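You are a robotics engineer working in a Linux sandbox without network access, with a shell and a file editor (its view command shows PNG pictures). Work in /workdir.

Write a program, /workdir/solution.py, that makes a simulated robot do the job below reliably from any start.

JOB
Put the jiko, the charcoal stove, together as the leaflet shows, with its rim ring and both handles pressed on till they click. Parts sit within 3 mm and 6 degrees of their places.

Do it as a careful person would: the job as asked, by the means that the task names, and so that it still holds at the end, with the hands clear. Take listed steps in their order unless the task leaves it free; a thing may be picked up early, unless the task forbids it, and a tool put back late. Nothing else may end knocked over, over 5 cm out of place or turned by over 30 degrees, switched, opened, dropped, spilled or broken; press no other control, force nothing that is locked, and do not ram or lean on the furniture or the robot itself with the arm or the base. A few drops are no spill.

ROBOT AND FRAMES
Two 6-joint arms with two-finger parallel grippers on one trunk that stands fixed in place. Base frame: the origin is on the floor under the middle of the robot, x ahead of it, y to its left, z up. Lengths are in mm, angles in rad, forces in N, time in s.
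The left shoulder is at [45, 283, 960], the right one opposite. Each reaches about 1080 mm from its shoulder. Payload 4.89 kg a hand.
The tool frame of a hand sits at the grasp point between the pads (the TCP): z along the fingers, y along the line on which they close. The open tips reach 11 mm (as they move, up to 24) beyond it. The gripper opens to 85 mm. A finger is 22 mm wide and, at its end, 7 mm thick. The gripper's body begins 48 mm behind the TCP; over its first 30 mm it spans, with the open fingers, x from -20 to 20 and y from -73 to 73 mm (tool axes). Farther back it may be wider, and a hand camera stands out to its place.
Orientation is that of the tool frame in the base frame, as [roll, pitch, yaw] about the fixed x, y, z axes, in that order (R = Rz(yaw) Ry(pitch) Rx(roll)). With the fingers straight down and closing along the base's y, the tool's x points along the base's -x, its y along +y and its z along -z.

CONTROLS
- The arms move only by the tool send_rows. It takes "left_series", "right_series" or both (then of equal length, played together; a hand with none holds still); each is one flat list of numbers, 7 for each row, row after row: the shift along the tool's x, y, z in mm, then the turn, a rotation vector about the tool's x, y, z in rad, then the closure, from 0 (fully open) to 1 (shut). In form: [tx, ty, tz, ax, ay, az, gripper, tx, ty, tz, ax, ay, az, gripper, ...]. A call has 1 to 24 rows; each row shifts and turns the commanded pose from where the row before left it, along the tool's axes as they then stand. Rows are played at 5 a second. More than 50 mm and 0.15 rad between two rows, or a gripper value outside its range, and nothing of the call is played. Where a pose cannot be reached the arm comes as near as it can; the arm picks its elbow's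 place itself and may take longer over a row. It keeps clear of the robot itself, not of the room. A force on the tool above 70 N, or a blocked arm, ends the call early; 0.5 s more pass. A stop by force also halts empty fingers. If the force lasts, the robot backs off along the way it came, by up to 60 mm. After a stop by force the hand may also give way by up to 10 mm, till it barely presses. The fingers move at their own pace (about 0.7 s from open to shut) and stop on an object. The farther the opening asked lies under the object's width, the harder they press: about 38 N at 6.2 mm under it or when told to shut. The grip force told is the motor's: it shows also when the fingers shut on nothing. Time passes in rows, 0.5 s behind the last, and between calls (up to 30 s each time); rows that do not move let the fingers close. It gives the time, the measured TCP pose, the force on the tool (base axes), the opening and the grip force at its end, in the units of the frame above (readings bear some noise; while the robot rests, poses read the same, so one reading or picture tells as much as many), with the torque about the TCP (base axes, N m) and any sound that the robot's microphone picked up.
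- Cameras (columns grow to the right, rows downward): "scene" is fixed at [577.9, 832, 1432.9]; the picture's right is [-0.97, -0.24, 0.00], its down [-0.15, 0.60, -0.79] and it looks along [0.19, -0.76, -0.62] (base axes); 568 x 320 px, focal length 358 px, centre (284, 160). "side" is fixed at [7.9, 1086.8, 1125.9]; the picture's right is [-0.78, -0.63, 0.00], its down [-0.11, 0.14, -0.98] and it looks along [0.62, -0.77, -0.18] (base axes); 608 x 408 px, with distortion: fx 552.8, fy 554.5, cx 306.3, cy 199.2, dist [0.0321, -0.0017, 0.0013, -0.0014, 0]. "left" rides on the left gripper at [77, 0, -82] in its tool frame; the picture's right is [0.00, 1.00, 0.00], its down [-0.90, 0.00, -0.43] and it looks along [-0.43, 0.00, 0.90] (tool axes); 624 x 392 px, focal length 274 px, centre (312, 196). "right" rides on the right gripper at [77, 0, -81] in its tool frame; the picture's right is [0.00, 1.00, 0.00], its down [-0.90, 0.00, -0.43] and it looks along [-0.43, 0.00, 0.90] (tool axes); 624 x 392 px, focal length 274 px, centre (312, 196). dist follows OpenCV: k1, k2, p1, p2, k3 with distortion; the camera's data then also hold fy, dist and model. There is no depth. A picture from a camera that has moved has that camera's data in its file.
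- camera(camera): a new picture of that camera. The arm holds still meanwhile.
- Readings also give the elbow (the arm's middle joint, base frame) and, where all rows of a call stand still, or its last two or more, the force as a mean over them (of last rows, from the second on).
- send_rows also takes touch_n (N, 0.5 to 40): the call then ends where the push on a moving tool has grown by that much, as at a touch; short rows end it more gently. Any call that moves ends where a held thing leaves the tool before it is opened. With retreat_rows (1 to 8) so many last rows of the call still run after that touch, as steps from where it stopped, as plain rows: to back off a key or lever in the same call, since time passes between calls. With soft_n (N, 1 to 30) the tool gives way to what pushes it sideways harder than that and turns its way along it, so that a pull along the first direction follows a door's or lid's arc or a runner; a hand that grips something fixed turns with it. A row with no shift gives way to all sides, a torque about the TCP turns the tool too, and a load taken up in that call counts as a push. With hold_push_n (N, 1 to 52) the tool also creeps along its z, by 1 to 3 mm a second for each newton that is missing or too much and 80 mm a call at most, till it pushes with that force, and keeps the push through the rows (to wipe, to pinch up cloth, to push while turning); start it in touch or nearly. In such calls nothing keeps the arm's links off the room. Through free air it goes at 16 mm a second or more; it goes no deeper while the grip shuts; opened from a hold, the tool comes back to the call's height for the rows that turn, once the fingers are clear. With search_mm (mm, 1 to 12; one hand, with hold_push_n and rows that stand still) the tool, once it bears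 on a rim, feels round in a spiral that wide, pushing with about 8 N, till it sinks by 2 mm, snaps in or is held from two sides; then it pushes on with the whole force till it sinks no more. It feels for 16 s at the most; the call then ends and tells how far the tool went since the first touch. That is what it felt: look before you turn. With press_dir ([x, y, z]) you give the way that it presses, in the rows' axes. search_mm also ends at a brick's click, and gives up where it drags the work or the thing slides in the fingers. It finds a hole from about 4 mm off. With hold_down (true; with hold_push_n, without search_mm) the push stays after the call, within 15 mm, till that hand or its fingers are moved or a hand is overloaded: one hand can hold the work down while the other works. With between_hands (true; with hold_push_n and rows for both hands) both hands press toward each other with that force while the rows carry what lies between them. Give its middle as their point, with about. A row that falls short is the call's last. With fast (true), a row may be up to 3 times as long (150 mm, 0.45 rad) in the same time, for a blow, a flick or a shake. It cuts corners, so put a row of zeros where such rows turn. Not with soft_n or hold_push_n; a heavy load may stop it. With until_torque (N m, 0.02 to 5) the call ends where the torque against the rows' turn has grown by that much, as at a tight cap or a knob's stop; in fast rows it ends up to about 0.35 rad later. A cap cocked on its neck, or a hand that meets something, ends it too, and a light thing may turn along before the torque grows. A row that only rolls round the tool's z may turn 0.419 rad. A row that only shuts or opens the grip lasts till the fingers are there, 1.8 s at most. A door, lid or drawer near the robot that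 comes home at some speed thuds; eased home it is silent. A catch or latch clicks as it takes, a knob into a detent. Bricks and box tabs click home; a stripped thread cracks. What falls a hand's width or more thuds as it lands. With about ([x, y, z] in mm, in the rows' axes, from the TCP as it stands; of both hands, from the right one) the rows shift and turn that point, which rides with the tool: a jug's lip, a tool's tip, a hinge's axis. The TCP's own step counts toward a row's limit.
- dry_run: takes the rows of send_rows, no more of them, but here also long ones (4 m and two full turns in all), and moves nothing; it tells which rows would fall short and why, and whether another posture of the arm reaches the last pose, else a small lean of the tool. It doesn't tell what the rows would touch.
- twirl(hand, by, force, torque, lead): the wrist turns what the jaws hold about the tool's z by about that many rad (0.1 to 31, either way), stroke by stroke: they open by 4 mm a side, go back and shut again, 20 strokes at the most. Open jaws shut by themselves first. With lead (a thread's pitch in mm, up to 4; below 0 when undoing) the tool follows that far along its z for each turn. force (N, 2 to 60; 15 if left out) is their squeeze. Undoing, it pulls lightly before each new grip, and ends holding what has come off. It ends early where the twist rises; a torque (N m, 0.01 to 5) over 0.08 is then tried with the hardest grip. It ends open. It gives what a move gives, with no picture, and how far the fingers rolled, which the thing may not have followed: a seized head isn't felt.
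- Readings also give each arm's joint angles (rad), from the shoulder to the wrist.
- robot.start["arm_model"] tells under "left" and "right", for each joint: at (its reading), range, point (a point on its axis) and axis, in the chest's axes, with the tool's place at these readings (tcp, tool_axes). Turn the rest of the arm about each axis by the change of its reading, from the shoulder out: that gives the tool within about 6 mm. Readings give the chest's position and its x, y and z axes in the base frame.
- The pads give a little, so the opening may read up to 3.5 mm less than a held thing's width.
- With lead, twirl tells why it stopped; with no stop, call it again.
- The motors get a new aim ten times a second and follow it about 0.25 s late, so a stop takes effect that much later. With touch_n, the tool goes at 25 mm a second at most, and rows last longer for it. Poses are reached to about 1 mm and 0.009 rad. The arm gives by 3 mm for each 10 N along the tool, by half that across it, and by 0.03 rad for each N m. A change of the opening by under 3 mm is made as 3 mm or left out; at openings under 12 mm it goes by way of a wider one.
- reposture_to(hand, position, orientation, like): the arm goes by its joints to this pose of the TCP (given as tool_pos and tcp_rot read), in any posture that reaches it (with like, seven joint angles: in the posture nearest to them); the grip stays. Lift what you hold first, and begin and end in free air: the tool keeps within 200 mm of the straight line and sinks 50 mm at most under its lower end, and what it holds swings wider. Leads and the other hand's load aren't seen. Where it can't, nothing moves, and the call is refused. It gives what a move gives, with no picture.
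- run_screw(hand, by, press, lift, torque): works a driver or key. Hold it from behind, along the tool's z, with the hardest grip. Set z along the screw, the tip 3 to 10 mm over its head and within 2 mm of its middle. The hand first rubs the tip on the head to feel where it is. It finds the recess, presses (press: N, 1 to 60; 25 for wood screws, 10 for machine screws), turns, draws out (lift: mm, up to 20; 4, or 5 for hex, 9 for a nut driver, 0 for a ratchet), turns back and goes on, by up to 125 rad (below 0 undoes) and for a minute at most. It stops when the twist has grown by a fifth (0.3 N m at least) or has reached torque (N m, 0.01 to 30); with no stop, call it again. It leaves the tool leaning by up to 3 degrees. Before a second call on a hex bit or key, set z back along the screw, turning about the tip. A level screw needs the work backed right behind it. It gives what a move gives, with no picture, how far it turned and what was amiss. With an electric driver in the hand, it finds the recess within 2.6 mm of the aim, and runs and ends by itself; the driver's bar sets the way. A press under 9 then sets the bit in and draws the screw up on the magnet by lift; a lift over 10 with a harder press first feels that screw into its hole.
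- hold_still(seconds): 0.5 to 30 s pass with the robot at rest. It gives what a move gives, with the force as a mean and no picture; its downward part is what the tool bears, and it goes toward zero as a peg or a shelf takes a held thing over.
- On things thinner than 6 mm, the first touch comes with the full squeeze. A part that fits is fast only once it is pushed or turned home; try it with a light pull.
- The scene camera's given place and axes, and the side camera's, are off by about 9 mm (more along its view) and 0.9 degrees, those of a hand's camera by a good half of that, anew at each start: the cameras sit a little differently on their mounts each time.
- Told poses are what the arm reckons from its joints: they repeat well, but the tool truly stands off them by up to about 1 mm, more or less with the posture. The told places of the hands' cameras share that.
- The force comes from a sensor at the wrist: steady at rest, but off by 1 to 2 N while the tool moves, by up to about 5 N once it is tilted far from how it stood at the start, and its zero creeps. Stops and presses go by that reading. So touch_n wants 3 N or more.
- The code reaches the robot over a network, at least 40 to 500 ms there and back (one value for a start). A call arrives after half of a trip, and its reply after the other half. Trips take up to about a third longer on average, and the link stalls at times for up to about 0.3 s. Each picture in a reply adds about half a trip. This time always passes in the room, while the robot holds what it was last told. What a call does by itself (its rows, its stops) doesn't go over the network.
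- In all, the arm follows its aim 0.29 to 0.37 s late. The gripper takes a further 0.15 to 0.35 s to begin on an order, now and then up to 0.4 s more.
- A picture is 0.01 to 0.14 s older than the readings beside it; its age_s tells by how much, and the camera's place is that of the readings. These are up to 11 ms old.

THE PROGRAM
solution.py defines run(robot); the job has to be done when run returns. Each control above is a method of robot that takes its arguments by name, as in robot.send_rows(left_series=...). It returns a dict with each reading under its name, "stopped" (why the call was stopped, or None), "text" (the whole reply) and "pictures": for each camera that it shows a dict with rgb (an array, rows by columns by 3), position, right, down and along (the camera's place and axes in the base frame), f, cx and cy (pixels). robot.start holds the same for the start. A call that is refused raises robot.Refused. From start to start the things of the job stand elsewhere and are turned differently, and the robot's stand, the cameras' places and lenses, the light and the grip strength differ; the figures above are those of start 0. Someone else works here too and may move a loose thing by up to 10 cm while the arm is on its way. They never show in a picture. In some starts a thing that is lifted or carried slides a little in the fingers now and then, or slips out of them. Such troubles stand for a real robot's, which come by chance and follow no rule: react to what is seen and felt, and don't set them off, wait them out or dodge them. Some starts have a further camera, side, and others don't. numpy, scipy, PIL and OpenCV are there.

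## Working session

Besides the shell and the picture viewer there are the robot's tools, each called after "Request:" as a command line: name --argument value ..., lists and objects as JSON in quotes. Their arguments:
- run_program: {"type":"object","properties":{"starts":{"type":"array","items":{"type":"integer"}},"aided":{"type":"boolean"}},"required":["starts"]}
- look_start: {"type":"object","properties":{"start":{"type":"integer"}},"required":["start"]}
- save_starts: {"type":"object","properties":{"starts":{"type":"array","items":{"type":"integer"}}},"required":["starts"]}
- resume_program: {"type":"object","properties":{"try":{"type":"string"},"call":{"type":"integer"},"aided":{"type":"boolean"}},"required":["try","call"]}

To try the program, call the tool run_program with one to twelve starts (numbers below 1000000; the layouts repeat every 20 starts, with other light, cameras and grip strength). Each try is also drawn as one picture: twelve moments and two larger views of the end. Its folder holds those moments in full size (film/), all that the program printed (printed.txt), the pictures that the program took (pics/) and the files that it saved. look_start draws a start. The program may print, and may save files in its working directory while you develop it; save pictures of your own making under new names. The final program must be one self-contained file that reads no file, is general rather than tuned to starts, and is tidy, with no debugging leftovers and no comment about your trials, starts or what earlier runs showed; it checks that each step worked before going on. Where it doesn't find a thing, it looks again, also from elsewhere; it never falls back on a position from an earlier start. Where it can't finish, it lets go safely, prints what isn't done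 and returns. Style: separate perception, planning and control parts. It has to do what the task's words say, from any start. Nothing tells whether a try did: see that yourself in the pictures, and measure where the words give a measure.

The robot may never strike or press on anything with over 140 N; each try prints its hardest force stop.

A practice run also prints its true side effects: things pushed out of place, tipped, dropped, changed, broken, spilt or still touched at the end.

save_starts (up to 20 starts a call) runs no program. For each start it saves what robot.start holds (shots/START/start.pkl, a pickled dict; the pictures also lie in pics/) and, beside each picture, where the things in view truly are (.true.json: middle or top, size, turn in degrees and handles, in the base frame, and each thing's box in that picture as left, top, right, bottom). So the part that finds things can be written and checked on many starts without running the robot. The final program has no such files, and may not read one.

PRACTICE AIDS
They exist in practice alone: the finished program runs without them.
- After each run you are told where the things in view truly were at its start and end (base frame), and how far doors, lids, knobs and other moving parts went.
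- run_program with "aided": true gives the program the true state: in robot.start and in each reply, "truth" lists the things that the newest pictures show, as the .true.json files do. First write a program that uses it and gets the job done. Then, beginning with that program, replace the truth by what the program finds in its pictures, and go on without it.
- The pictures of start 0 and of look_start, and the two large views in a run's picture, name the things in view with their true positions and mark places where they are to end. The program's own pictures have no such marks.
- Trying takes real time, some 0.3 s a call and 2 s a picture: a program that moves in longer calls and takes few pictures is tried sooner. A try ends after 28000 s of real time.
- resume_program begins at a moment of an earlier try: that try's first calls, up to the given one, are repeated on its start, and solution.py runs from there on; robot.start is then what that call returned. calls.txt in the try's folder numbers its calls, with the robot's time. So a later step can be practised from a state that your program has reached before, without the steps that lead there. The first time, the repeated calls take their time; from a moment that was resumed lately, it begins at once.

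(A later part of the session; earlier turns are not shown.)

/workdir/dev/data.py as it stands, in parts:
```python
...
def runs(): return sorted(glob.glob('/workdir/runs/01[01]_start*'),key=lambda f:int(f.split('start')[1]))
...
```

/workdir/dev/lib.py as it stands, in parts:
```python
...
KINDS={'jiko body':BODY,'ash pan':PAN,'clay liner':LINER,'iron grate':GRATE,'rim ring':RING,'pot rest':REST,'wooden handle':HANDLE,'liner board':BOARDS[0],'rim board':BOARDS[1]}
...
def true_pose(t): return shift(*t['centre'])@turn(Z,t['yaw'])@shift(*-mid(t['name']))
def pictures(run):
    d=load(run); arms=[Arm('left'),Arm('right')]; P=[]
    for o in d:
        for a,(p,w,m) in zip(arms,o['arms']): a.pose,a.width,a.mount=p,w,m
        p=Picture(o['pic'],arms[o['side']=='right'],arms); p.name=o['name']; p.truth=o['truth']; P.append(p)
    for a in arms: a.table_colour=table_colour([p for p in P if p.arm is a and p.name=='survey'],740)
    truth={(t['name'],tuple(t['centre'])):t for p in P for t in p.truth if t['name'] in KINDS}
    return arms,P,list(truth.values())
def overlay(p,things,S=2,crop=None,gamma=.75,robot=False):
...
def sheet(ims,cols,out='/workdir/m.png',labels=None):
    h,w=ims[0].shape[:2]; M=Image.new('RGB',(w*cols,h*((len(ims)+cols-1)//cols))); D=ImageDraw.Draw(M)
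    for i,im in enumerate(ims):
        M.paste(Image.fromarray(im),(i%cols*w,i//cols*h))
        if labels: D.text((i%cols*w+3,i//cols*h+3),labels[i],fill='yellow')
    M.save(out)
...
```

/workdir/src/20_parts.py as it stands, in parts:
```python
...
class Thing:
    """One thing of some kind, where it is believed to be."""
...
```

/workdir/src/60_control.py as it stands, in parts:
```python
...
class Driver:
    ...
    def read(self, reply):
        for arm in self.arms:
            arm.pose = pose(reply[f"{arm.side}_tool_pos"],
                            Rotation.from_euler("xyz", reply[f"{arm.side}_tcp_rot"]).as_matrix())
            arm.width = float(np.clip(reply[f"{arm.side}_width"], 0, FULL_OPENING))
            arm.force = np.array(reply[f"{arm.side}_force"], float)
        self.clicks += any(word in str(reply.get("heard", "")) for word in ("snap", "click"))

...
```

```bash
cd /workdir; cat src/40_perception.py
```

```text
# =====================================================================================
# Perception: colours, searching for a thing, fitting its edges
# =====================================================================================

# Mean and spread of each material's redness, blueness and brightness, relative to the table top.
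TINTS = {"table": ((0.0, 0.01, 0.0), (0.03, 0.035, 0.25)),
         "board": ((0.173, -0.46, 0.15), (0.025, 0.06, 0.3)),
         "wood": ((0.307, -0.55, -0.15), (0.032, 0.13, 0.3)),
         "clay": ((0.6, -0.49, -0.35), (0.06, 0.09, 0.33)),
         "green": ((-0.55, -0.42, -0.62), (0.14, 0.08, 0.27)),
         "steel": ((0.18, -0.09, 0.15), (0.025, 0.08, 0.35)),
         "black": ((0.2, -0.17, -1.0), (0.06, 0.09, 0.33))}
ANY_TINT, OUTSIDE = -1, -2


def tint_numbers(shape):
    """The tint of each solid of a shape, then OUTSIDE (for a ray that hits none)."""
    return np.array([list(TINTS).index(s.tint) if s.tint else ANY_TINT for s in shape.solids] + [OUTSIDE])


def unblocked(blockers, eye, points, slack=3.0):
    """Which points can be seen from the eye past the blockers, each a (shape, pose)."""
    reach = np.linalg.norm(points - eye, axis=1)
    rays = (points - eye) / reach[:, None]
    free = np.ones(len(points), bool)
    for shape, place in blockers:
        free &= shape.cast(apply(inv(place), eye), rays @ place[:3, :3])[0] > reach - slack
    return free


class Picture:
    """A picture from a hand's camera, with where the robot stood when it was taken."""

    def __init__(self, photo, arm, arms):
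        self.arm, self.tool, self.opening = arm, arm.pose, arm.width
        self.focal, self.centre = photo["f"], np.array([photo["cx"], photo["cy"]]) - 0.5
        self.rgb = np.ascontiguousarray(photo["rgb"], np.uint8)
        if photo.get("dist") is not None:
            lens = [np.array([[self.focal, 0, self.centre[0]], [0, fy, self.centre[1]], [0, 0, 1]])
                    for fy in (photo.get("fy", self.focal), self.focal)]
            self.rgb = cv2.undistort(self.rgb, lens[0], np.array(photo["dist"], float), None, lens[1])
        self.size = np.array(self.rgb.shape[1::-1])
        self.robot = [placed for other in arms for placed in other.shapes()]
        self.nudge = np.eye(4)  # how far the camera truly was from where the arm reckoned

    @property
    def camera(self):
        return self.tool @ self.arm.mount @ self.nudge

    def shades(self):
        return np.sqrt(self.rgb.astype(np.float32) + 4) * 16

    def tints(self):
        """For each tint and pixel, the chance (0 to 255) that the pixel shows it."""
        red, green, blue = np.log((cv2.GaussianBlur(self.rgb.astype(np.float32), (3, 3), 0.6) + 6)
                                  / np.float32(self.arm.table_colour + 6)).transpose(2, 0, 1)
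        features = red - green + (blue - green) / 2, blue - green, (red + green + blue) / 3
        odds = np.array([1 / np.square(np.square(1 + sum(((f - m) / s) ** 2 for f, m, s in zip(features, mean, spread)) / 5))
                         / float(np.prod(spread)) for mean, spread in TINTS.values()])
        return (255 * odds / (odds.sum(axis=0) + 0.1)).astype(np.uint8)

    def project(self, points):
        """The pixels of points, and which of the points are in view."""
        q = apply(inv(self.camera), points)
        pixels = q[..., :2] / np.maximum(q[..., 2:], 1) * self.focal + self.centre
        return pixels, (q[..., 2] > 20) & (pixels > 3).all(axis=-1) & (pixels < self.size - 4).all(axis=-1)

    def indices(self, pixels):
        u, v = np.moveaxis(np.clip(pixels + 0.5, 0, self.size - 1).astype(int), -1, 0)
        return v, u

    def chance(self, tint, pixels):
        return self.tints[(tint, *self.indices(pixels))] / 255

    def cover(self, shapes):
        """A mask of the pixels that the shapes cover, with a small margin."""
        v, u = np.mgrid[1.5:self.size[1]:4, 1.5:self.size[0]:4]
        rays = np.stack([u - self.centre[0], v - self.centre[1], np.full_like(u, self.focal)], axis=-1).reshape(-1, 3)
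        covered = ~unblocked(shapes, self.camera[:3, 3], apply(self.camera, rays * 4)).reshape(u.shape)
        return cv2.dilate(cv2.resize(covered.astype(np.uint8), tuple(self.size)), np.ones((5, 5))) > 0


def table_colour(pictures, table):
    """The colour of the blue-green table top in these pictures."""
    ground = np.array(list(itertools.product(range(550, 1000, 8), range(-650, 650, 8), [table])), float)
    colours = []
    for picture in pictures:
        pixels, seen = picture.project(ground)
        colours.append(cv2.blur(picture.rgb, (5, 5))[picture.indices(pixels[seen])])
    colours = np.concatenate(colours).astype(float)
    red, green, blue = colours.T
    blueness = np.where((blue > 0.8 * green) & (green > 35), (blue + green) / (2 * red + 1), 0)
    return np.median(colours[blueness > np.percentile(blueness, 95) - 0.14], axis=0)


class Outline:
    """The edges of a thing that a picture should show, matched to the edges that it does show."""

    def __init__(self, picture, thing, others):
        shape = thing.kind.shape
        eye = apply(inv(thing.pose), picture.camera[:3, 3])
        points, tangents = shape.edges(eye, np.clip(np.linalg.norm(eye - shape.middle) * 4 / picture.focal, 1.6, 7))
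        keep = picture.project(apply(thing.pose, points))[1]
        keep &= np.linalg.norm(np.cross(unit(points - eye), tangents), axis=1) > 0.2
        keep[keep] = unblocked([(shape, np.eye(4))], eye, points[keep], 0.5)
        points, tangents = points[keep], tangents[keep]
        aside = unit(np.cross(points - eye, tangents)) * np.linalg.norm(points - eye, axis=1)[:, None] / picture.focal
        blockers = picture.robot + [(other.kind.shape, other.pose) for other in others if other is not thing]
        keep = unblocked(blockers, picture.camera[:3, 3], apply(thing.pose, np.concatenate(
            [points - 2 * aside, points + 2 * aside]))).reshape(2, -1).all(axis=0)
        self.picture, self.thing, self.points, self.tangents = picture, thing, points[keep], tangents[keep]
        self.sides = [tint_numbers(shape)[shape.cast(eye, unit(self.points + way * aside[keep] - eye))[1]] for way in (-1.2, 1.2)]
        self.is_crease = self.sides[0] == self.sides[1]

    def match(self, reach):
        """Per edge point: pixels to the matching edge, trust in it, and how the pixel moves with thing and camera."""
        picture = self.picture
        relative = inv(picture.camera) @ self.thing.pose
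        q = apply(relative, self.points)
        normals = unit(np.cross(q, self.tangents @ relative[:3, :3].T)[:, :2])
        steps = np.arange(-reach - 2, reach + 2.01, 0.5)
        lines = (q[:, :2] / q[:, 2:] * picture.focal + picture.centre)[:, None] + steps[:, None] * normals[:, None]
        along = normals[:, None, ::-1] * [1, -1]
        profile = sum(cv2.remap(picture.shades, np.float32(lines + k * along), None, cv2.INTER_CUBIC,
                                borderMode=cv2.BORDER_REPLICATE) for k in (-1.5, 0, 1.5)) / 3
        slope = np.linalg.norm(profile[:, 4:-2] - profile[:, 2:-4], axis=2)
        before, strength, after = slope[:, :-2], slope[:, 1:-1], slope[:, 2:]
        agreement = 1.0
        for own, facing, pixels in ((*self.sides, lines[:, :-8]), (*self.sides[::-1], lines[:, 8:])):
            tint = np.where(own == OUTSIDE, facing, own)[:, None]
            chance = picture.chance(np.maximum(tint, 0), pixels)
            agreement = agreement * np.where(tint < 0, 0.7, np.where(own[:, None] == OUTSIDE, 1 - chance, chance))
        score = np.minimum(strength, 28) * (0.25 + agreement) * np.exp(-(steps[4:-4] / reach) ** 2)
        score *= (strength > before) & (strength >= after)
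        best = np.arange(len(q)), score.argmax(axis=1)
        a, b, c = before[best], strength[best], after[best]
        offset = steps[4:-4][best[1]] + np.clip(0.25 * (a - c) / np.minimum(a - 2 * b + c, -1e-6), -0.25, 0.25)
        trust = np.clip((b - 4) / 12, 0, 1) * (0.4 + 0.6 * agreement[best]) * (score[best] > 0)
        pull = np.column_stack([normals, -(normals * q[:, :2]).sum(axis=1) / q[:, 2]]) * picture.focal / q[:, 2:]
        local = pull @ relative[:3, :3]
        return (offset, trust, np.hstack([local, np.cross(self.points - self.thing.kind.shape.middle, local)]),
                -np.hstack([pull, np.cross(q, pull)]))


def spread(mm, degrees):
    """Standard deviations of a pose; each argument is one number or one for each axis."""
    return np.r_[np.broadcast_to(mm, 3), np.radians(np.broadcast_to(degrees, 3))]


def fit(doubts, pictures, others, reaches=(6, 4, 2.5, 2, 1.5), shake=None, mounts=(), fingers=()):
    """Moves things till their edges lie on those in the pictures.

    doubts: for each thing to move, the spread of its present pose; others: things that may hide them;
    shake: for some pictures, the spread of the camera's pose, if it is less sure than usual;
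    mounts: arms whose cameras' mounts are fitted too; fingers: outlines of their own finger pads.
    """
    spreads = {**doubts, **{p: spread(0.5, 0.08) for p in pictures}, **(shake or {}), **{a: spread(5, 0.6) for a in mounts}}
    slots = {item: np.arange(6 * i, 6 * i + 6) for i, item in enumerate(spreads)}
    stiffness = np.concatenate(list(spreads.values())) ** -2.0
    moved = np.zeros(len(stiffness))
    for picture in pictures:
        picture.nudge = np.eye(4)
    for number, reach in enumerate(reaches):
        if number % 2 == 0:
            outlines = [Outline(picture, thing, [*others, *doubts]) for picture in pictures for thing in doubts]
        terms = []
        for outline in (o for o in [*outlines, *fingers] if len(o.points) > 3):
            offset, trust, by_thing, by_camera = outline.match(reach)
            items = [(outline.thing, by_thing), (outline.picture, by_camera), (outline.picture.arm, by_camera)]
            items = [(slots[item], rate) for item, rate in items if item in slots]
            terms.append((offset, trust * np.where(outline.is_crease, 0.5, 1),
                          np.concatenate([s for s, _ in items]), np.hstack([rate for _, rate in items])))
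        step = np.zeros(len(moved))
        for scale in reach * np.array([1, 0.7, 0.5, 0.4, 0.35, 0.35]):
            matrix, vector = np.diag(stiffness), -stiffness * moved
            for offset, trust, slot, rate in terms:
                weighted = rate.T * (2 * trust / (1 + ((offset - rate @ step[slot]) / scale) ** 2) ** 2)
                matrix[np.ix_(slot, slot)] += weighted @ rate
                vector[slot] += weighted @ offset
            step = np.linalg.solve(matrix, vector)
        moved += step
        for thing in doubts:
            thing.pose = thing.pose @ about(thing.kind.shape.middle, twist(step[slots[thing]]))
        for picture in pictures:
            picture.nudge = picture.nudge @ twist(step[slots[picture]])
        for arm in mounts:
            arm.mount = arm.mount @ twist(step[slots[arm]])


def likeness(thing, pictures, others):
    """How well the pictures show the thing where it is believed to be: 0 (not at all) to 1."""
    shape = thing.kind.shape
    points, normals, which = shape.skin(shape.radius / 14)
    tints = tint_numbers(shape)[which]
    points, normals = apply(thing.pose, points), normals @ thing.pose[:3, :3].T
    blockers = [(other.kind.shape, other.pose) for other in others if other is not thing]
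    edges, colours, weights = [], [], []
    for picture in pictures:
        outline = Outline(picture, thing, others)
        if len(outline.points) > 3:
            offset, trust = outline.match(2.5)[:2]
            edges.append(((np.abs(offset) < 1) & (trust > 0.1))[~outline.is_crease])
        eye = picture.camera[:3, 3]
        pixels, seen = picture.project(points)
        facing = (unit(eye - points) * normals).sum(axis=1)
        seen &= (facing > 0.1) & (tints >= 0)
        seen[seen] = unblocked([(shape, thing.pose), *blockers, *picture.robot], eye, points[seen], 1.0)
        colours.append(picture.chance(tints[seen], pixels[seen]))
        weights.append(facing[seen])
    edges, colours, weights = (np.concatenate([[], *parts]) for parts in (edges, colours, weights))
    return edges.sum() / (len(edges) + 4), colours @ weights / (weights.sum() + 1)


class Search:
    """Finds things by their colours in several pictures, passing over what is known to be there."""

    def __init__(self, pictures, known, table):
        self.pictures, self.known, self.table = pictures, list(known), table
        self.open = [~picture.cover(picture.robot) for picture in pictures]
        self.dice = np.random.default_rng(0)

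    def pass_over(self, things):
        for mask, picture in zip(self.open, self.pictures):
            mask &= ~picture.cover([(thing.kind.shape, thing.pose) for thing in things])

    def evidence(self, tint, points):
        """For each picture: what it says for (+1) or against (-1) the points having the tint."""
        for mask, picture in zip(self.open, self.pictures):
            pixels, seen = picture.project(points)
            where = picture.indices(pixels)
            yield picture, np.where(seen & mask[where], picture.tints[(tint, *where)] / 127.5 - 1, 0)

    def top_view(self, tint, grid, height):
        said = np.array([e for _, e in self.evidence(tint, np.insert(grid, 2, height, axis=-1))])
        return (said.sum(axis=0) / (np.abs(said).astype(bool).sum(axis=0) + 0.5)).astype(np.float32)

    @staticmethod
    def probes(shape, count, way=None):
        """Points just under the surface (if a way of lying is given, not its underside), normals and tints."""
        points, normals, which = shape.skin(shape.radius / 14)
        usable = tint_numbers(shape)[which] >= 0
        if way is not None:
            usable &= normals @ way[2, :3] > -0.3
        chosen = np.random.default_rng(0).permutation(np.flatnonzero(usable))[:count]
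        return points[chosen] - 1.2 * normals[chosen], normals[chosen], tint_numbers(shape)[which[chosen]]

    def sweep(self, kind, area, floors, count):
        """The likeliest poses of the kind lying on one of the floors, its middle inside the area (a polygon)."""
        cell = float(np.clip(kind.shape.radius / 14, 3, 7))
        rim = int(kind.shape.radius / cell) + 2
        xs, ys = (np.arange(low - rim * cell, high + rim * cell, cell) for low, high in zip(area.min(axis=0), area.max(axis=0)))
        grid = np.stack(np.meshgrid(xs, ys, indexing="ij"), axis=-1)
        inner = grid[rim:-rim, rim:-rim]
        view = functools.cache(lambda tint, level: self.top_view(tint, grid, self.table + level * 2 * cell))
        best, choice, ways = np.full(inner.shape[:2], -np.inf), np.zeros(inner.shape[:2], int), []
        for way, floor in itertools.product(kind.resting, floors):
            points, _, tints = self.probes(kind.shape, 70, way)
            for yaw in ([0] if kind.is_round and abs(way[2, 2]) > 0.99 else range(0, 360, 12)):
                place = turn(Z, yaw) @ way
                ways.append(shift(*-apply(place, kind.shape.middle)[:2], floor) @ place)
                total = np.zeros(best.shape, np.float32)
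                for (x, y, z), tint in zip(apply(ways[-1], points), tints):
                    i, j = rim + round(x / cell), rim + round(y / cell)
                    total += view(tint, round((z - self.table) / (2 * cell)))[i:i + len(best), j:j + best.shape[1]]
                choice[total > best] = len(ways) - 1
                best = np.maximum(best, total)
        best[~Prism([area], 0, 1).encloses(inner.reshape(-1, 2)).reshape(best.shape)] = -np.inf
        for _ in range(count):
            peak = np.unravel_index(best.argmax(), best.shape)
            if best[peak] < -0.45 * len(points):
                return
            yield shift(*inner[peak]) @ ways[choice[peak]]
            best[np.linalg.norm(inner - inner[peak], axis=-1) < 0.6 * kind.shape.radius] = -np.inf

    def polish(self, kind, place, doubt, turns=True):
        """The pose near this one whose colours fit best, found by varying the best tries again and again."""
        points, normals, tints = self.probes(kind.shape, 150)
        centred_on = pose(kind.shape.middle)

        def merit(poses):
            p, n = apply_each(poses, points), normals @ poses[:, :3, :3].transpose(0, 2, 1)
            total = -np.maximum(self.table - 2 - p[..., 2].min(axis=1), 0) * len(self.pictures)
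            for picture, said in self.evidence(tints, p):
                total += (said * np.maximum((unit(picture.camera[:3, 3] - p) * n).sum(axis=2), 0)).sum(axis=1)
            return total

        variants = np.array([np.eye(4), *(kind.turns if turns else [])])
        parents = place @ variants
        for generation in range(10):
            count = 200
            steps = self.dice.normal(size=(count, 6)) * doubt * self.dice.uniform(0.1, 1, (count, 1)) * 0.85 ** generation
            changes = np.tile(np.eye(4), (count, 1, 1))
            changes[:, :3, 3], changes[:, :3, :3] = steps[:, :3], Rotation.from_rotvec(steps[:, 3:]).as_matrix()
            children = parents[self.dice.integers(len(parents), size=count)] @ centred_on @ changes @ inv(centred_on)
            children = np.concatenate([parents, children, parents[0] @ variants])
            parents = children[np.argsort(-merit(children))[:12]]
        return parents[0]
```

```bash
cd /workdir; cat src/50_planning.py src/60_control.py; cat dev/lib.py dev/data.py dev/collect.py dev/fake0.py
```

```text
# =====================================================================================
# Planning: free paths, viewpoints, grips and hand-overs
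# =====================================================================================

class Obstacles:
    """What one arm has to keep clear of: the table, the far side of the work area and shapes."""

    def __init__(self, world, arm, without=(), partner=True):
        self.arm, self.table, self.far = arm, world.table, world.far
        self.placed = [(thing.kind.shape, thing.pose, 0.0) for thing in world.things
                       if thing not in without and thing is not arm.load]
        if partner:
            self.placed += [(shape, place, 6.0) for other in world.arms if other is not arm
                            for shape, place in other.shapes()]

    def distance(self, points, far=30.0):
        flat = points.reshape(-1, 3)
        height = flat[:, 2] - self.table
        d = np.minimum(np.minimum(height, np.maximum(self.far - flat[:, 0], height - 300)), far)
        for shape, place, extra in self.placed:
            near = np.flatnonzero(((flat - apply(place, shape.middle)) ** 2).sum(axis=1) < (shape.radius + far) ** 2)
            if len(near):
                d[near] = np.minimum(d[near], shape.distance(apply(inv(place), flat[near]), far + extra) - extra)
        return d.reshape(points.shape[:-1])

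    def clearance(self, poses, width=None, carried=None):
        """For each tool pose, the smallest gap left by the hand, the carried points and the links."""
        poses = np.reshape(poses, (-1, 4, 4))
        points = hand_points(round(self.arm.width if width is None else width))
        if carried is not None:
            points = np.concatenate([points, carried])
        least = self.distance(apply_each(poses, points)).min(axis=1)
        for (a, b, radius), count in zip(self.arm.links(poses), (8, 5, 12, 6, 5, 4)):
            centres = a[:, None] + (b - a)[:, None] * np.linspace(0, 1, count)[:, None]
            least = np.minimum(least, self.distance(centres, radius + 40.0).min(axis=1) - radius - 10)
        return least


def carried_points(arm):
    return None if arm.load is None else apply(arm.hold, arm.load.kind.shape.skin(8)[0])


def leg_length(a, b):
    """A length (mm) for a move between two sets of arm coordinates; a radian counts as 250 mm."""
    return np.hypot(np.linalg.norm(b[..., :3] - a[..., :3], axis=-1), 250 * np.linalg.norm(b[..., 3:] - a[..., 3:], axis=-1))


def leg_rows(arm, a, b, step):
    """The tool poses, one a row, of a leg that starts and ends gently."""
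    for count in itertools.count(max(1, int(leg_length(a, b) / step))):
        pace = np.minimum(np.minimum(np.arange(count), np.arange(count)[::-1]) * 0.35 + 0.3, 1)
        poses = arm.tool_poses(a + np.outer(np.r_[0, np.cumsum(pace)] / pace.sum(), b - a))
        if (np.array([gap(p, q) for p, q in zip(poses, poses[1:])]) <= (step, step / 6)).all():
            return list(poses[1:])


def plan_route(obstacles, goal, margin=14.0):
    """A free path of the arm from where it is to the goal, as tool poses, or None."""
    arm = obstacles.arm
    carried = carried_points(arm)
    start, end = arm.coordinates([arm.pose, goal])
    room = obstacles.clearance([arm.pose, goal], carried=carried) - 1.5
    least_slack = min(arm.slack([arm.pose, goal]).min(), 0) - 0.04

    def free(a, b):
        line = np.linspace(a, b, int(leg_length(a, b) / 16) + 2)
        poses = arm.tool_poses(line)
        if arm.slack(poses).min() < least_slack:
            return False
        needed = np.minimum(np.minimum(room[0] + 0.1 * leg_length(line, start), room[1] + 0.1 * leg_length(line, end)), margin)
        return all((obstacles.clearance(poses[i::4], carried=carried) >= needed[i::4]).all() for i in range(min(4, len(line))))

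    def lifted(point, height, back):
        inward = unit((arm.SHOULDER * arm.mirror.diagonal()[:3] - point[:3]) * [1, 1, 0])
        return np.r_[point[:3] + back * inward + max(0.0, height - point[2]) * Z, point[3:]]

    def detours():
        yield []
        for height, back in itertools.product(obstacles.table + np.array([130, 190, 250, 310, 380]), (0, 70)):
            a, b = lifted(start, height, back), lifted(end, height, back)
            yield from ([a], [b], [a, b])
        dice = np.random.default_rng(0)
        for _ in range(120):
            height = obstacles.table + dice.uniform(200, 420)
            a, b = lifted(start, height, dice.uniform(0, 120)), lifted(end, height, dice.uniform(0, 120))
            middle = a + dice.uniform(0, 1, 6) * (b - a) + np.r_[dice.normal(0, (70, 110, 30)), dice.normal(0, 0.2, 3)]
            yield [a, middle, b][dice.integers(2):2 + dice.integers(2)]

    for vias in detours():
        legs = [(a, b) for a, b in zip([start, *vias], [*vias, end]) if leg_length(a, b) > 0.01]
        if all(free(a, b) for a, b in legs):
            return [p for a, b in legs for p in leg_rows(arm, a, b, 46 if arm.load is None else 32)] or [goal]
    return None


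def plan_view(world, arm, targets, distance, earlier=(), elevations=(80, 60, 42), side=None):
    """A path to a pose from which the hand's camera sees the target points.

    The view differs from the `earlier` directions of view; `side`, if given, is the level
    direction along which, either way, it should look if it can. Returns None if there is none.
    """
    obstacles = Obstacles(world, arm)
    centre = targets.mean(axis=0)
    aim = turn(X, -9) @ inv(arm.mount)  # puts the target above the fingers in the picture
    choices = list(itertools.product((1.0, 1.3), elevations, range(0, 360, 20), range(0, 360, 45)))
    directions = np.array([-heading(azimuth) * np.cos(np.radians(up)) - Z * np.sin(np.radians(up))
                           for _, up, azimuth, _ in choices])
    poses = np.array([frame(centre - along * distance * scale, along, heading(azimuth + 90)) @ turn(Z, roll) @ aim
                      for (scale, _, azimuth, roll), along in zip(choices, directions)])
    cost = leg_length(arm.coordinates(poses), arm.coordinates(arm.pose)) + 800 * np.array([c[0] for c in choices])
    for along in earlier:
        cost += 25 * np.maximum(0, 55 - np.degrees(np.arccos(np.clip(directions @ along, -1, 1))))
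    if side is not None:
        cost -= 900 * np.abs(directions @ side)
    blockers = [(shape, place) for shape, place, _ in obstacles.placed]
    found = []
    for i in (i for i in np.argsort(cost) if arm.slack(poses[i])[0] > 0.03):
        if len(found) >= 12 and (cost[i] > min(found)[0] or len(found) >= 150):
            break
        if obstacles.clearance(poses[i])[0] > 18:
            eye = (poses[i] @ arm.mount)[:3, 3]
            seen = unblocked(blockers, eye, targets, 12.0).mean()
            found.append((cost[i] + 2500 * (1 - seen), i))
    for _, i in sorted(found)[:4]:
        path = plan_route(obstacles, poses[i])
        if path:
            return path
    return None


# =====================================================================================
# Control: the only part that talks to the robot
# =====================================================================================

class Driver:
    """Plays tool paths, works the grippers and keeps the arms' readings up to date."""

    def __init__(self, robot):
        self.robot = robot
        self.arms = [Arm("left"), Arm("right")]
        self.clicks = 0
        self.read(robot.start)
        for arm in self.arms:
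            arm.closure = float(np.clip(1 - arm.width / FULL_OPENING, 0, 1))
            arm.mount = inv(arm.pose) @ self.camera_pose(robot.camera(camera=arm.side)["pictures"][arm.side])

    def other(self, arm):
        return self.arms[arm is self.arms[0]]

    def read(self, reply):
        for arm in self.arms:
            arm.pose = pose(reply[f"{arm.side}_tool_pos"],
                            Rotation.from_euler("xyz", reply[f"{arm.side}_tcp_rot"]).as_matrix())
            arm.width = float(np.clip(reply[f"{arm.side}_width"], 0, FULL_OPENING))
            arm.force = np.array(reply[f"{arm.side}_force"], float)
        self.clicks += any(word in str(reply.get("heard", "")) for word in ("snap", "click"))

    @staticmethod
    def camera_pose(picture):
        return frame(picture["position"], picture["along"], picture["right"])

    def photo(self, arm):
        return self.robot.camera(camera=arm.side)["pictures"][arm.side]

    def play(self, paths, **options):
        """Runs each arm through its tool poses, one a row. Returns why it stopped early, or None."""
        rows = {}
        for arm, poses in paths.items():
            rows[arm] = [[*untwist(inv(a) @ b), arm.closure] for a, b in zip([arm.pose, *poses], poses)]
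        count = max(map(len, rows.values()))
        for arm in rows:
            rows[arm] += [[0] * 6 + [arm.closure]] * (count - len(rows[arm]))
        for first in range(0, count, 24):
            series = {f"{arm.side}_series": [float(v) for row in rows[arm][first:first + 24] for v in row]
                      for arm in rows}
            reply = self.robot.send_rows(**series, **options)
            self.read(reply)
            if reply["stopped"]:
                return reply["stopped"]
        return None

    def rest(self, *arms, rows=2):
        """Holds still, which also gives a steady reading of the force."""
        self.play({arm: [arm.pose] * rows for arm in arms})

    def set_opening(self, width, *arms):
        for arm in arms:
            arm.closure = float(np.clip(1 - width / FULL_OPENING, 0, 1))
        self.rest(*arms, rows=4)

    def slide(self, goals, step=10.0, touch=None):
        """Moves straight to the goals, at most `step` mm a row. With `touch` (N) it stops at a touch."""
        gaps = np.array([gap(arm.pose, goal) for arm, goal in goals.items()])
        count = int(max(gaps[:, 0].max() / step, gaps[:, 1].max() / min(step / 2, 6))) + 1
        paths = {arm: [blend(arm.pose, goal, (i + 1) / count) for i in range(count)] for arm, goal in goals.items()}
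        return self.play(paths, **({"touch_n": touch} if touch else {}))

    def follow(self, arm, path):
        """Runs through a path in free air and comes to rest at its end."""
        stopped = self.play({arm: [*path, path[-1]]})
        if not stopped and gap(arm.pose, path[-1]) > (2.5, 0):
            stopped = self.slide({arm: path[-1]})
        if stopped:
            raise Setback(f"the {arm.side} arm was stopped on its way: {stopped}")


import pickle,sys,time,os
for f in '00_header 10_geometry 20_parts 30_robot_model 40_perception 50_planning'.split(): exec(open(f'/workdir/src/{f}.py').read())
exec(open('/workdir/dev/data.py').read())
from PIL import Image,ImageDraw
np.set_printoptions(precision=2,suppress=True,linewidth=200)
KINDS={'jiko body':BODY,'ash pan':PAN,'clay liner':LINER,'iron grate':GRATE,'rim ring':RING,'pot rest':REST,'wooden handle':HANDLE,'liner board':BOARDS[0],'rim board':BOARDS[1]}
MID={'jiko body':(0,6.9,59),'ash pan':(0,51.5,19),'wooden handle':(0,0,-21)}
def mid(n): return np.array(MID.get(n,KINDS[n].shape.middle))
def true_pose(t): return shift(*t['centre'])@turn(Z,t['yaw'])@shift(*-mid(t['name']))
def pictures(run):
    d=load(run); arms=[Arm('left'),Arm('right')]; P=[]
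    for o in d:
        for a,(p,w,m) in zip(arms,o['arms']): a.pose,a.width,a.mount=p,w,m
        p=Picture(o['pic'],arms[o['side']=='right'],arms); p.name=o['name']; p.truth=o['truth']; P.append(p)
    for a in arms: a.table_colour=table_colour([p for p in P if p.arm is a and p.name=='survey'],740)
    truth={(t['name'],tuple(t['centre'])):t for p in P for t in p.truth if t['name'] in KINDS}
    return arms,P,list(truth.values())
def overlay(p,things,S=2,crop=None,gamma=.75,robot=False):
    im=cv2.resize((255*(p.rgb/255)**gamma).astype(np.uint8),None,fx=S,fy=S,interpolation=cv2.INTER_CUBIC)
    allb=[(t.kind.shape,t.pose) for t in things]
    for sh,W in allb+(p.robot if robot else []):
        eye=p.camera[:3,3]; q=apply(W,sh.edges(apply(inv(W),eye),1.2)[0]); uv,ok=p.project(q)
        ok[ok]=unblocked(allb+p.robot,eye,q[ok],.6); uv=((uv[ok]+.5)*S).astype(int); im[uv[:,1],uv[:,0]]=(255,0,255)
    if crop is not None:
        c,(w,h)=crop; u,v=(p.project(np.array([c]))[0][0]*S).astype(int); u=int(np.clip(u-w//2,0,im.shape[1]-w)); v=int(np.clip(v-h//2,0,im.shape[0]-h)); im=im[v:v+h,u:u+w]
    return im
def sheet(ims,cols,out='/workdir/m.png',labels=None):
    h,w=ims[0].shape[:2]; M=Image.new('RGB',(w*cols,h*((len(ims)+cols-1)//cols))); D=ImageDraw.Draw(M)
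    for i,im in enumerate(ims):
        M.paste(Image.fromarray(im),(i%cols*w,i//cols*h))
        if labels: D.text((i%cols*w+3,i//cols*h+3),labels[i],fill='yellow')
    M.save(out)
PAL=np.array([(0,120,160),(230,220,60),(255,130,0),(220,0,0),(0,200,0),(255,255,255),(70,0,120)])
def tintmap(p): return (np.einsum('khw,kc->hwc',p.tints/255,PAL)).astype(np.uint8)
import pickle,glob,cv2,numpy as np
def runs(): return sorted(glob.glob('/workdir/runs/01[01]_start*'),key=lambda f:int(f.split('start')[1]))
def load(run):
    out=pickle.load(open(run+'/data.pkl','rb'))
    for o in out: o['pic']['rgb']=cv2.imdecode(o['pic'].pop('png'),1)
    return out
def unblocked(blockers, eye, points, slack=0.6):
    reach = np.linalg.norm(points - eye, axis=1)
    rays = (points - eye) / reach[:, None]
    free = np.ones(len(points), bool)
    for shape, place in blockers:
        free &= shape.cast(apply(inv(place), eye), rays @ place[:3, :3])[0] > reach - slack
    return free
import pickle,time
from types import SimpleNamespace as NS
def run(robot):
    d=Driver(robot); L,R=d.arms
    world=NS(arms=d.arms,table=740.,far=1060.,things=[])
    out=[]; truth={}
    def snap(arm,name):
        r=robot.camera(camera=arm.side)
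        for t in r['truth']: truth[(t['name'],tuple(t['centre']))]=t
        pic=dict(r['pictures'][arm.side]); pic['png']=cv2.imencode('.png',pic.pop('rgb'))[1]
        out.append(dict(name=name,side=arm.side,pic=pic,truth=r['truth'],arms=[(a.pose,a.width,a.mount) for a in d.arms]))
    def go(arm,T):
        t=time.process_time(); p=plan_route(Obstacles(world,arm),T); d.follow(arm,p)
    def look(arm,name,pts,dist,earlier,**k):
        t=time.process_time(); p=plan_view(world,arm,pts,dist,earlier,**k); 
        if p: d.follow(arm,p); snap(arm,name); earlier.append(unit(pts.mean(0)-(arm.pose@arm.mount)[:3,3]))
    park=lambda a:pose((600,a.outward*520,1090),DOWN)
    go(R,pose((690,-520,1090),DOWN)); snap(R,'survey')
    for p in((690,420),(800,250),(760,40)): go(L,pose((*p,1090),DOWN)); snap(L,'survey')
    go(L,park(L))
    for p in((800,-390),(690,-250),(780,-60)): go(R,pose((*p,1090),DOWN)); snap(R,'survey')
    T=lambda n:[t for k,t in truth.items() if k[0]==n]
    def add(shape,P): world.things.append(NS(kind=NS(shape=shape),pose=P))
    for t in truth.values():
        if t['name'] not in('leaflet','jiko body') and 'shirt' not in t['name']:
            s=np.array(t['size'])/2; 
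            if t['tilt']>10: s[:]=s.max()
            add(Shape(box(-s[0],s[0],-s[1],s[1],-s[2],s[2])),shift(*t['centre'])@turn(Z,t['yaw']))
    t=T('jiko body')[0]; B=shift(*t['centre'])@turn(Z,t['yaw'])@shift(0,-6.9,-59); add(BODY_SHAPE,B)
    tops=np.array([apply(B@s,(0,0,108)) for s in REST_SOCKETS]+[apply(B@s,(0,0,95)) for s in HANDLE_SOCKETS])
    for arm,names in((R,('wooden handle','ash pan','iron grate','clay liner')),(L,('rim ring','pot rest'))):
        e=[]
        for i in range(3): look(arm,'body',tops,270,e)
        for n in names:
            for t in T(n)[:2]:
                e=[]
                for i in range(2 if n in('wooden handle','ash pan') else 1): look(arm,n,np.array([t['centre'][:2]+[t['foot_top_z'][1]]]),240 if n in('clay liner','rim ring','ash pan') else 190,e)
        go(arm,park(arm))
    if B[0,3]>900:
        go(L,pose((700,100,1030),DOWN)@turn(Z,-60)); e=[]
        for w,side in((85,Y),(20,X),(0,Y)):
            d.set_opening(w,L); look(R,'hand',apply(L.pose,[(0,0,-50.)]),220,e,elevations=(15,30),side=L.pose[:3,:3]@(X if side is Y else Y))
    pickle.dump(out,open('data.pkl','wb'))
    print([(t['centre'],t['yaw']) for t in truth.values() if t['name']=='leaflet'])
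import pickle,json,glob,sys,numpy as np
from scipy.spatial.transform import Rotation as Rot
class Fake:
    def __init__(s,n):
        s.start=pickle.load(open(f'/workdir/shots/{n}/start.pkl','rb')); s.st=dict(s.start); s.t=0; s.calls=0
        s.truth=list({(t['name'],tuple(t['centre'])):t for f in glob.glob(f'/workdir/shots/{n}/pics/*.true.json') for t in json.load(open(f))['things']}.values())
    def camera(s,camera): return dict(pictures=s.start['pictures'],truth=s.truth)
    def send_rows(s,**k):
        s.calls+=1
        for h in('left','right'):
            if h+'_series' in k:
                p=np.array(s.st[h+'_tool_pos']); R=Rot.from_euler('xyz',s.st[h+'_tcp_rot']); rows=np.reshape(k[h+'_series'],(-1,7)); assert len(rows)<=24
                for r in rows:
                    assert np.linalg.norm(r[:3])<=50 and np.linalg.norm(r[3:6])<=.15,r
                    p=p+R.apply(r[:3]); R=R*Rot.from_rotvec(r[3:6])
                s.st[h+'_tool_pos']=p; s.st[h+'_tcp_rot']=R.as_euler('xyz')
        s.t+=len(rows)*.2+.8
        return s.st
import runpy,os; os.chdir('/tmp')
f=Fake(int(sys.argv[1])); runpy.run_path('/workdir/solution.py')['run'](f); print(f.t,f.calls)
```

View /workdir/start0/pics/000_scene.png

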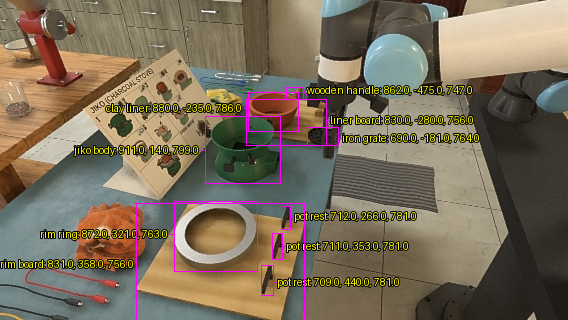

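```bash
cd /workdir; cat > dev/t1.py <<'E'
exec(open('/workdir/dev/lib.py').read())
r=runs()[int(sys.argv[1])]; arms,P,T=pictures(r)
print(r,[p.name for p in P])
for t in T: print({k:v for k,v in t.items() if k not in('box',)})
things=[Thing(KINDS[t['name']],true_pose(t)) for t in T]
sheet([overlay(p,things,1) for p in P[:12]],3,labels=[p.name for p in P])
E
python dev/t1.py 0
```

```text
/workdir/runs/010_start2 ['survey', 'survey', 'survey', 'survey', 'survey', 'survey', 'survey', 'body', 'body', 'body', 'wooden handle', 'wooden handle', 'wooden handle', 'wooden handle', 'ash pan', 'ash pan', 'iron grate', 'clay liner', 'body', 'body', 'body', 'rim ring', 'pot rest', 'pot rest']
{'name': 'jiko body', 'centre': [910.0, -50.0, 799.0], 'size': [267.0, 223.0, 118.0], 'yaw': -87.0, 'tilt': 0, 'foot_top_z': [740.0, 858.0]}
{'name': 'ash pan', 'centre': [878.0, -478.0, 768.0], 'size': [66.0, 167.0, 38.0], 'yaw': -91.0, 'tilt': 0, 'foot_top_z': [749.0, 787.0]}
{'name': 'clay liner', 'centre': [880.0, -335.0, 786.0], 'size': [175.0, 175.0, 75.0], 'yaw': -90.0, 'tilt': 0, 'foot_top_z': [749.0, 824.0]}
{'name': 'iron grate', 'centre': [686.0, -274.0, 764.0], 'size': [106.0, 106.0, 30.0], 'yaw': 169.0, 'tilt': 0, 'foot_top_z': [749.0, 779.0]}
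{'name': 'pot rest', 'centre': [719.0, 344.0, 781.0], 'size': [60.0, 8.0, 65.0], 'yaw': -93.0, 'tilt': 1, 'foot_top_z': [748.0, 814.0]}
{'name': 'pot rest', 'centre': [714.0, 257.0, 781.0], 'size': [60.0, 8.0, 65.0], 'yaw': -93.0, 'tilt': 1, 'foot_top_z': [748.0, 814.0]}
{'name': 'pot rest', 'centre': [709.0, 171.0, 781.0], 'size': [60.0, 8.0, 65.0], 'yaw': -93.0, 'tilt': 1, 'foot_top_z': [748.0, 814.0]}
{'name': 'rim ring', 'centre': [875.0, 325.0, 763.0], 'size': [195.0, 195.0, 28.0], 'yaw': 24.0, 'tilt': 0, 'foot_top_z': [749.0, 777.0]}
{'name': 'wooden handle', 'centre': [744.0, -529.0, 754.0], 'size': [20.0, 80.0, 62.0], 'yaw': 131.0, 'tilt': 82, 'foot_top_z': [732.0, 776.0]}
{'name': 'wooden handle', 'centre': [826.0, -542.0, 752.0], 'size': [20.0, 80.0, 62.0], 'yaw': 92.0, 'tilt': 71, 'foot_top_z': [732.0, 772.0]}
{'name': 'liner board', 'centre': [830.0, -380.0, 756.0], 'size': [280.0, 320.0, 33.0], 'yaw': -90.0, 'tilt': 0, 'foot_top_z': [740.0, 773.0]}
{'name': 'rim board', 'centre': [834.0, 253.0, 756.0], 'size': [270.0, 320.0, 33.0], 'yaw': -93.0, 'tilt': 0, 'foot_top_z': [740.0, 773.0]}
```

View /workdir/m.png

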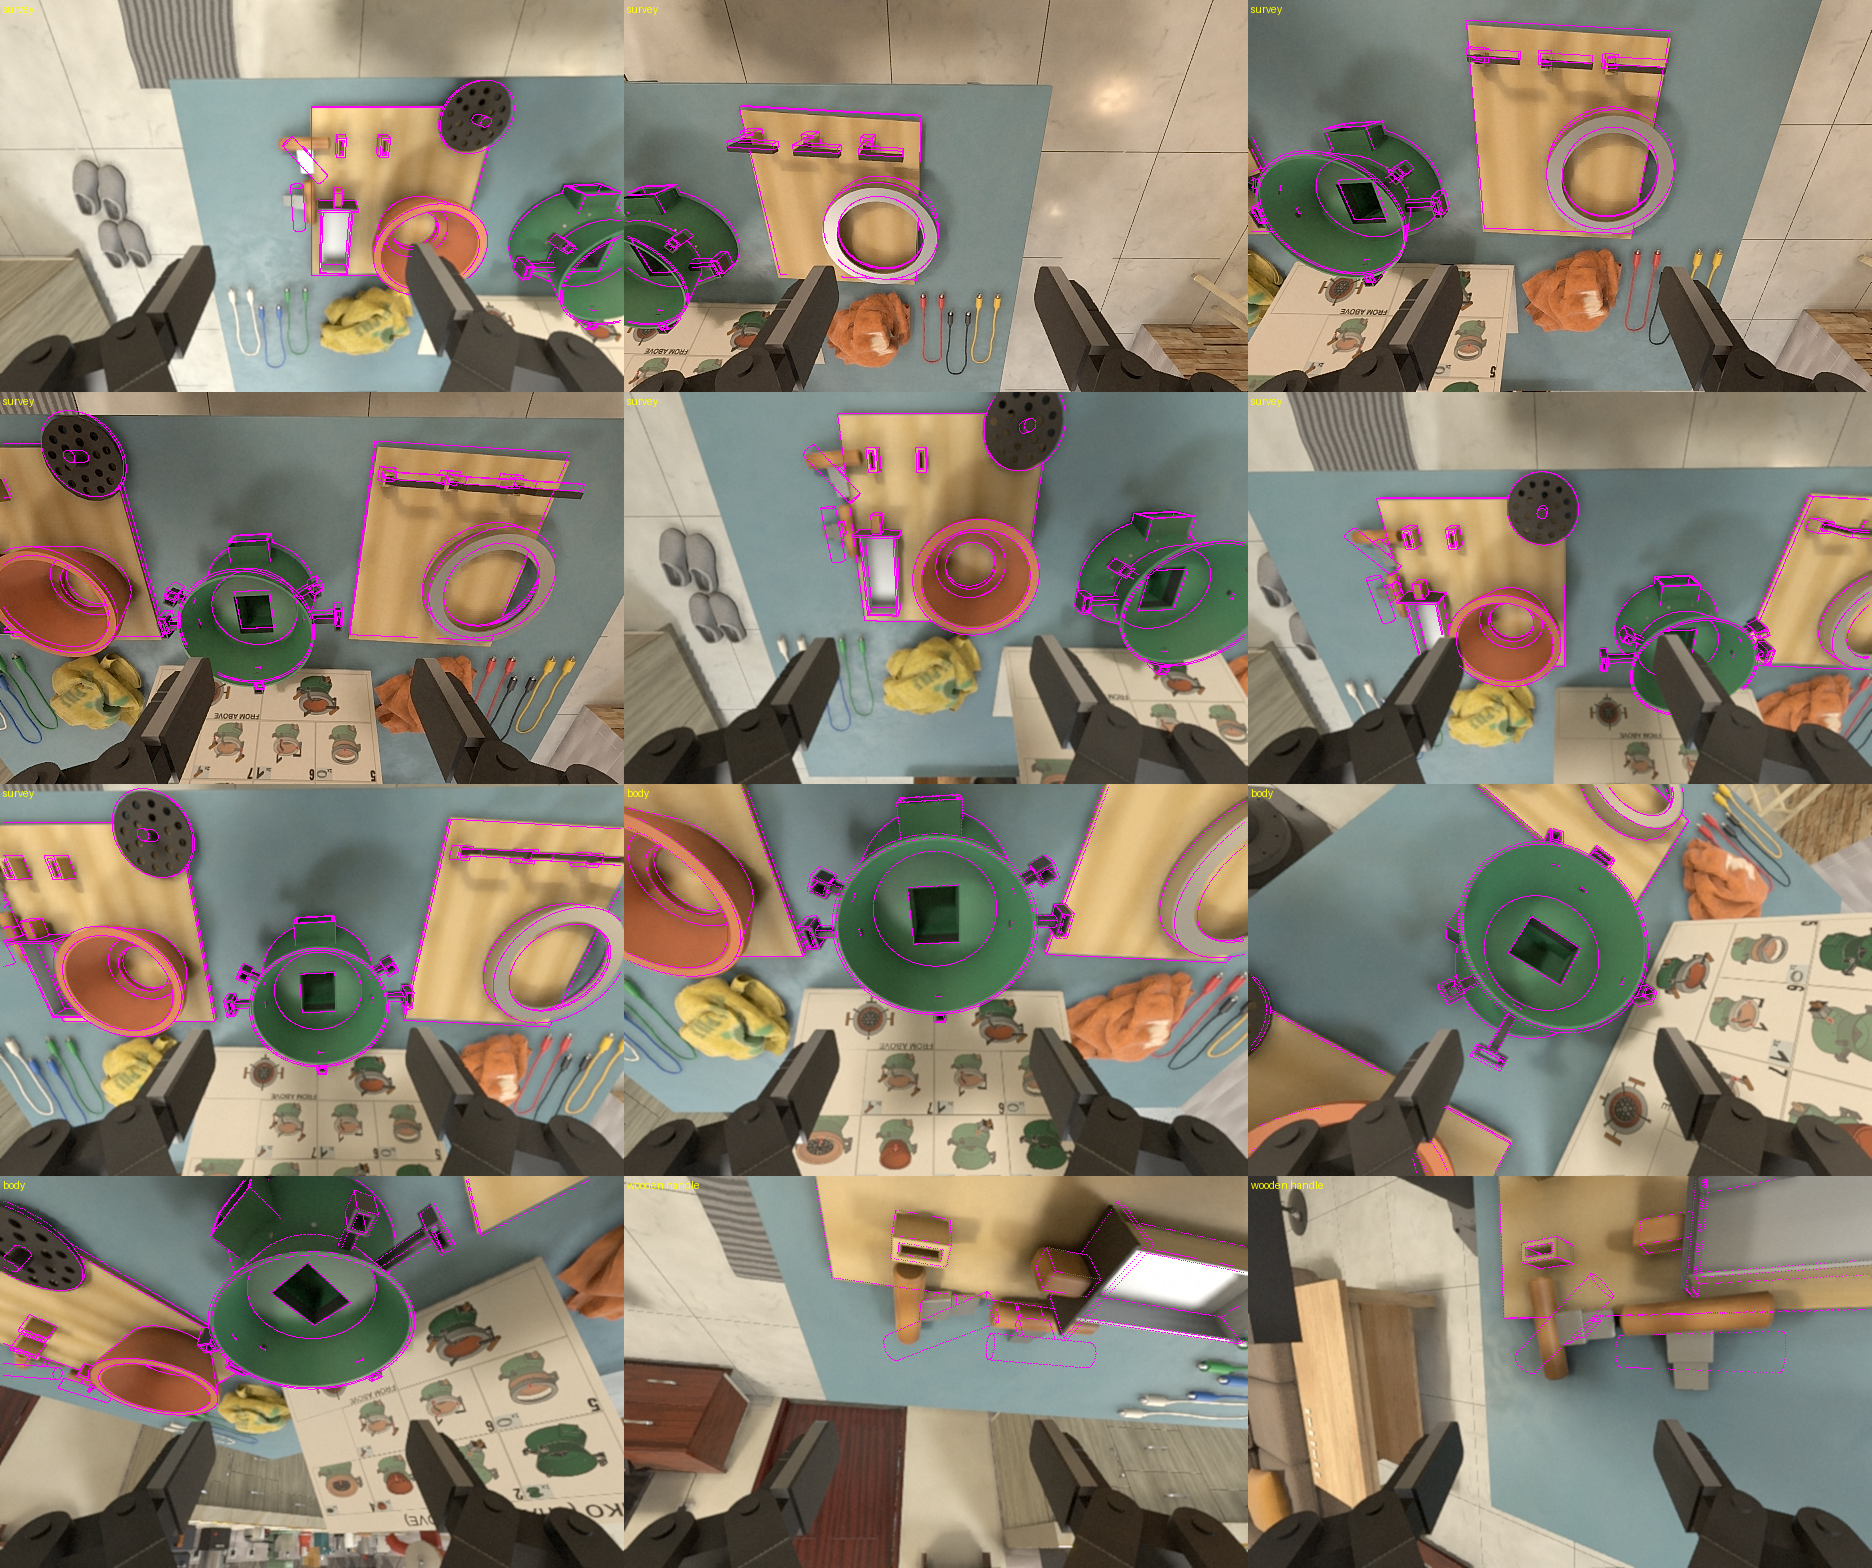

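```bash
cd /workdir; ls dev; free -m; nproc
```

```text
C.pkl
F.pkl
P.pkl
P2.pkl
ba.py
base.py
colfit.py
collect.py
colours.pkl
data.py
e1.py
e2.py
e3.py
e4.py
e5.py
e6.py
e7.py
fake0.py
g1.py
g2.py
g3.py
g4.py
g5.py
g6.py
geofit.py
head.py
label.py
lib.py
mont.py
t1.py
               total        used        free      shared  buff/cache   available
Mem:            3984         316        3751          13          81        3667
Swap:              0           0           0
2
```

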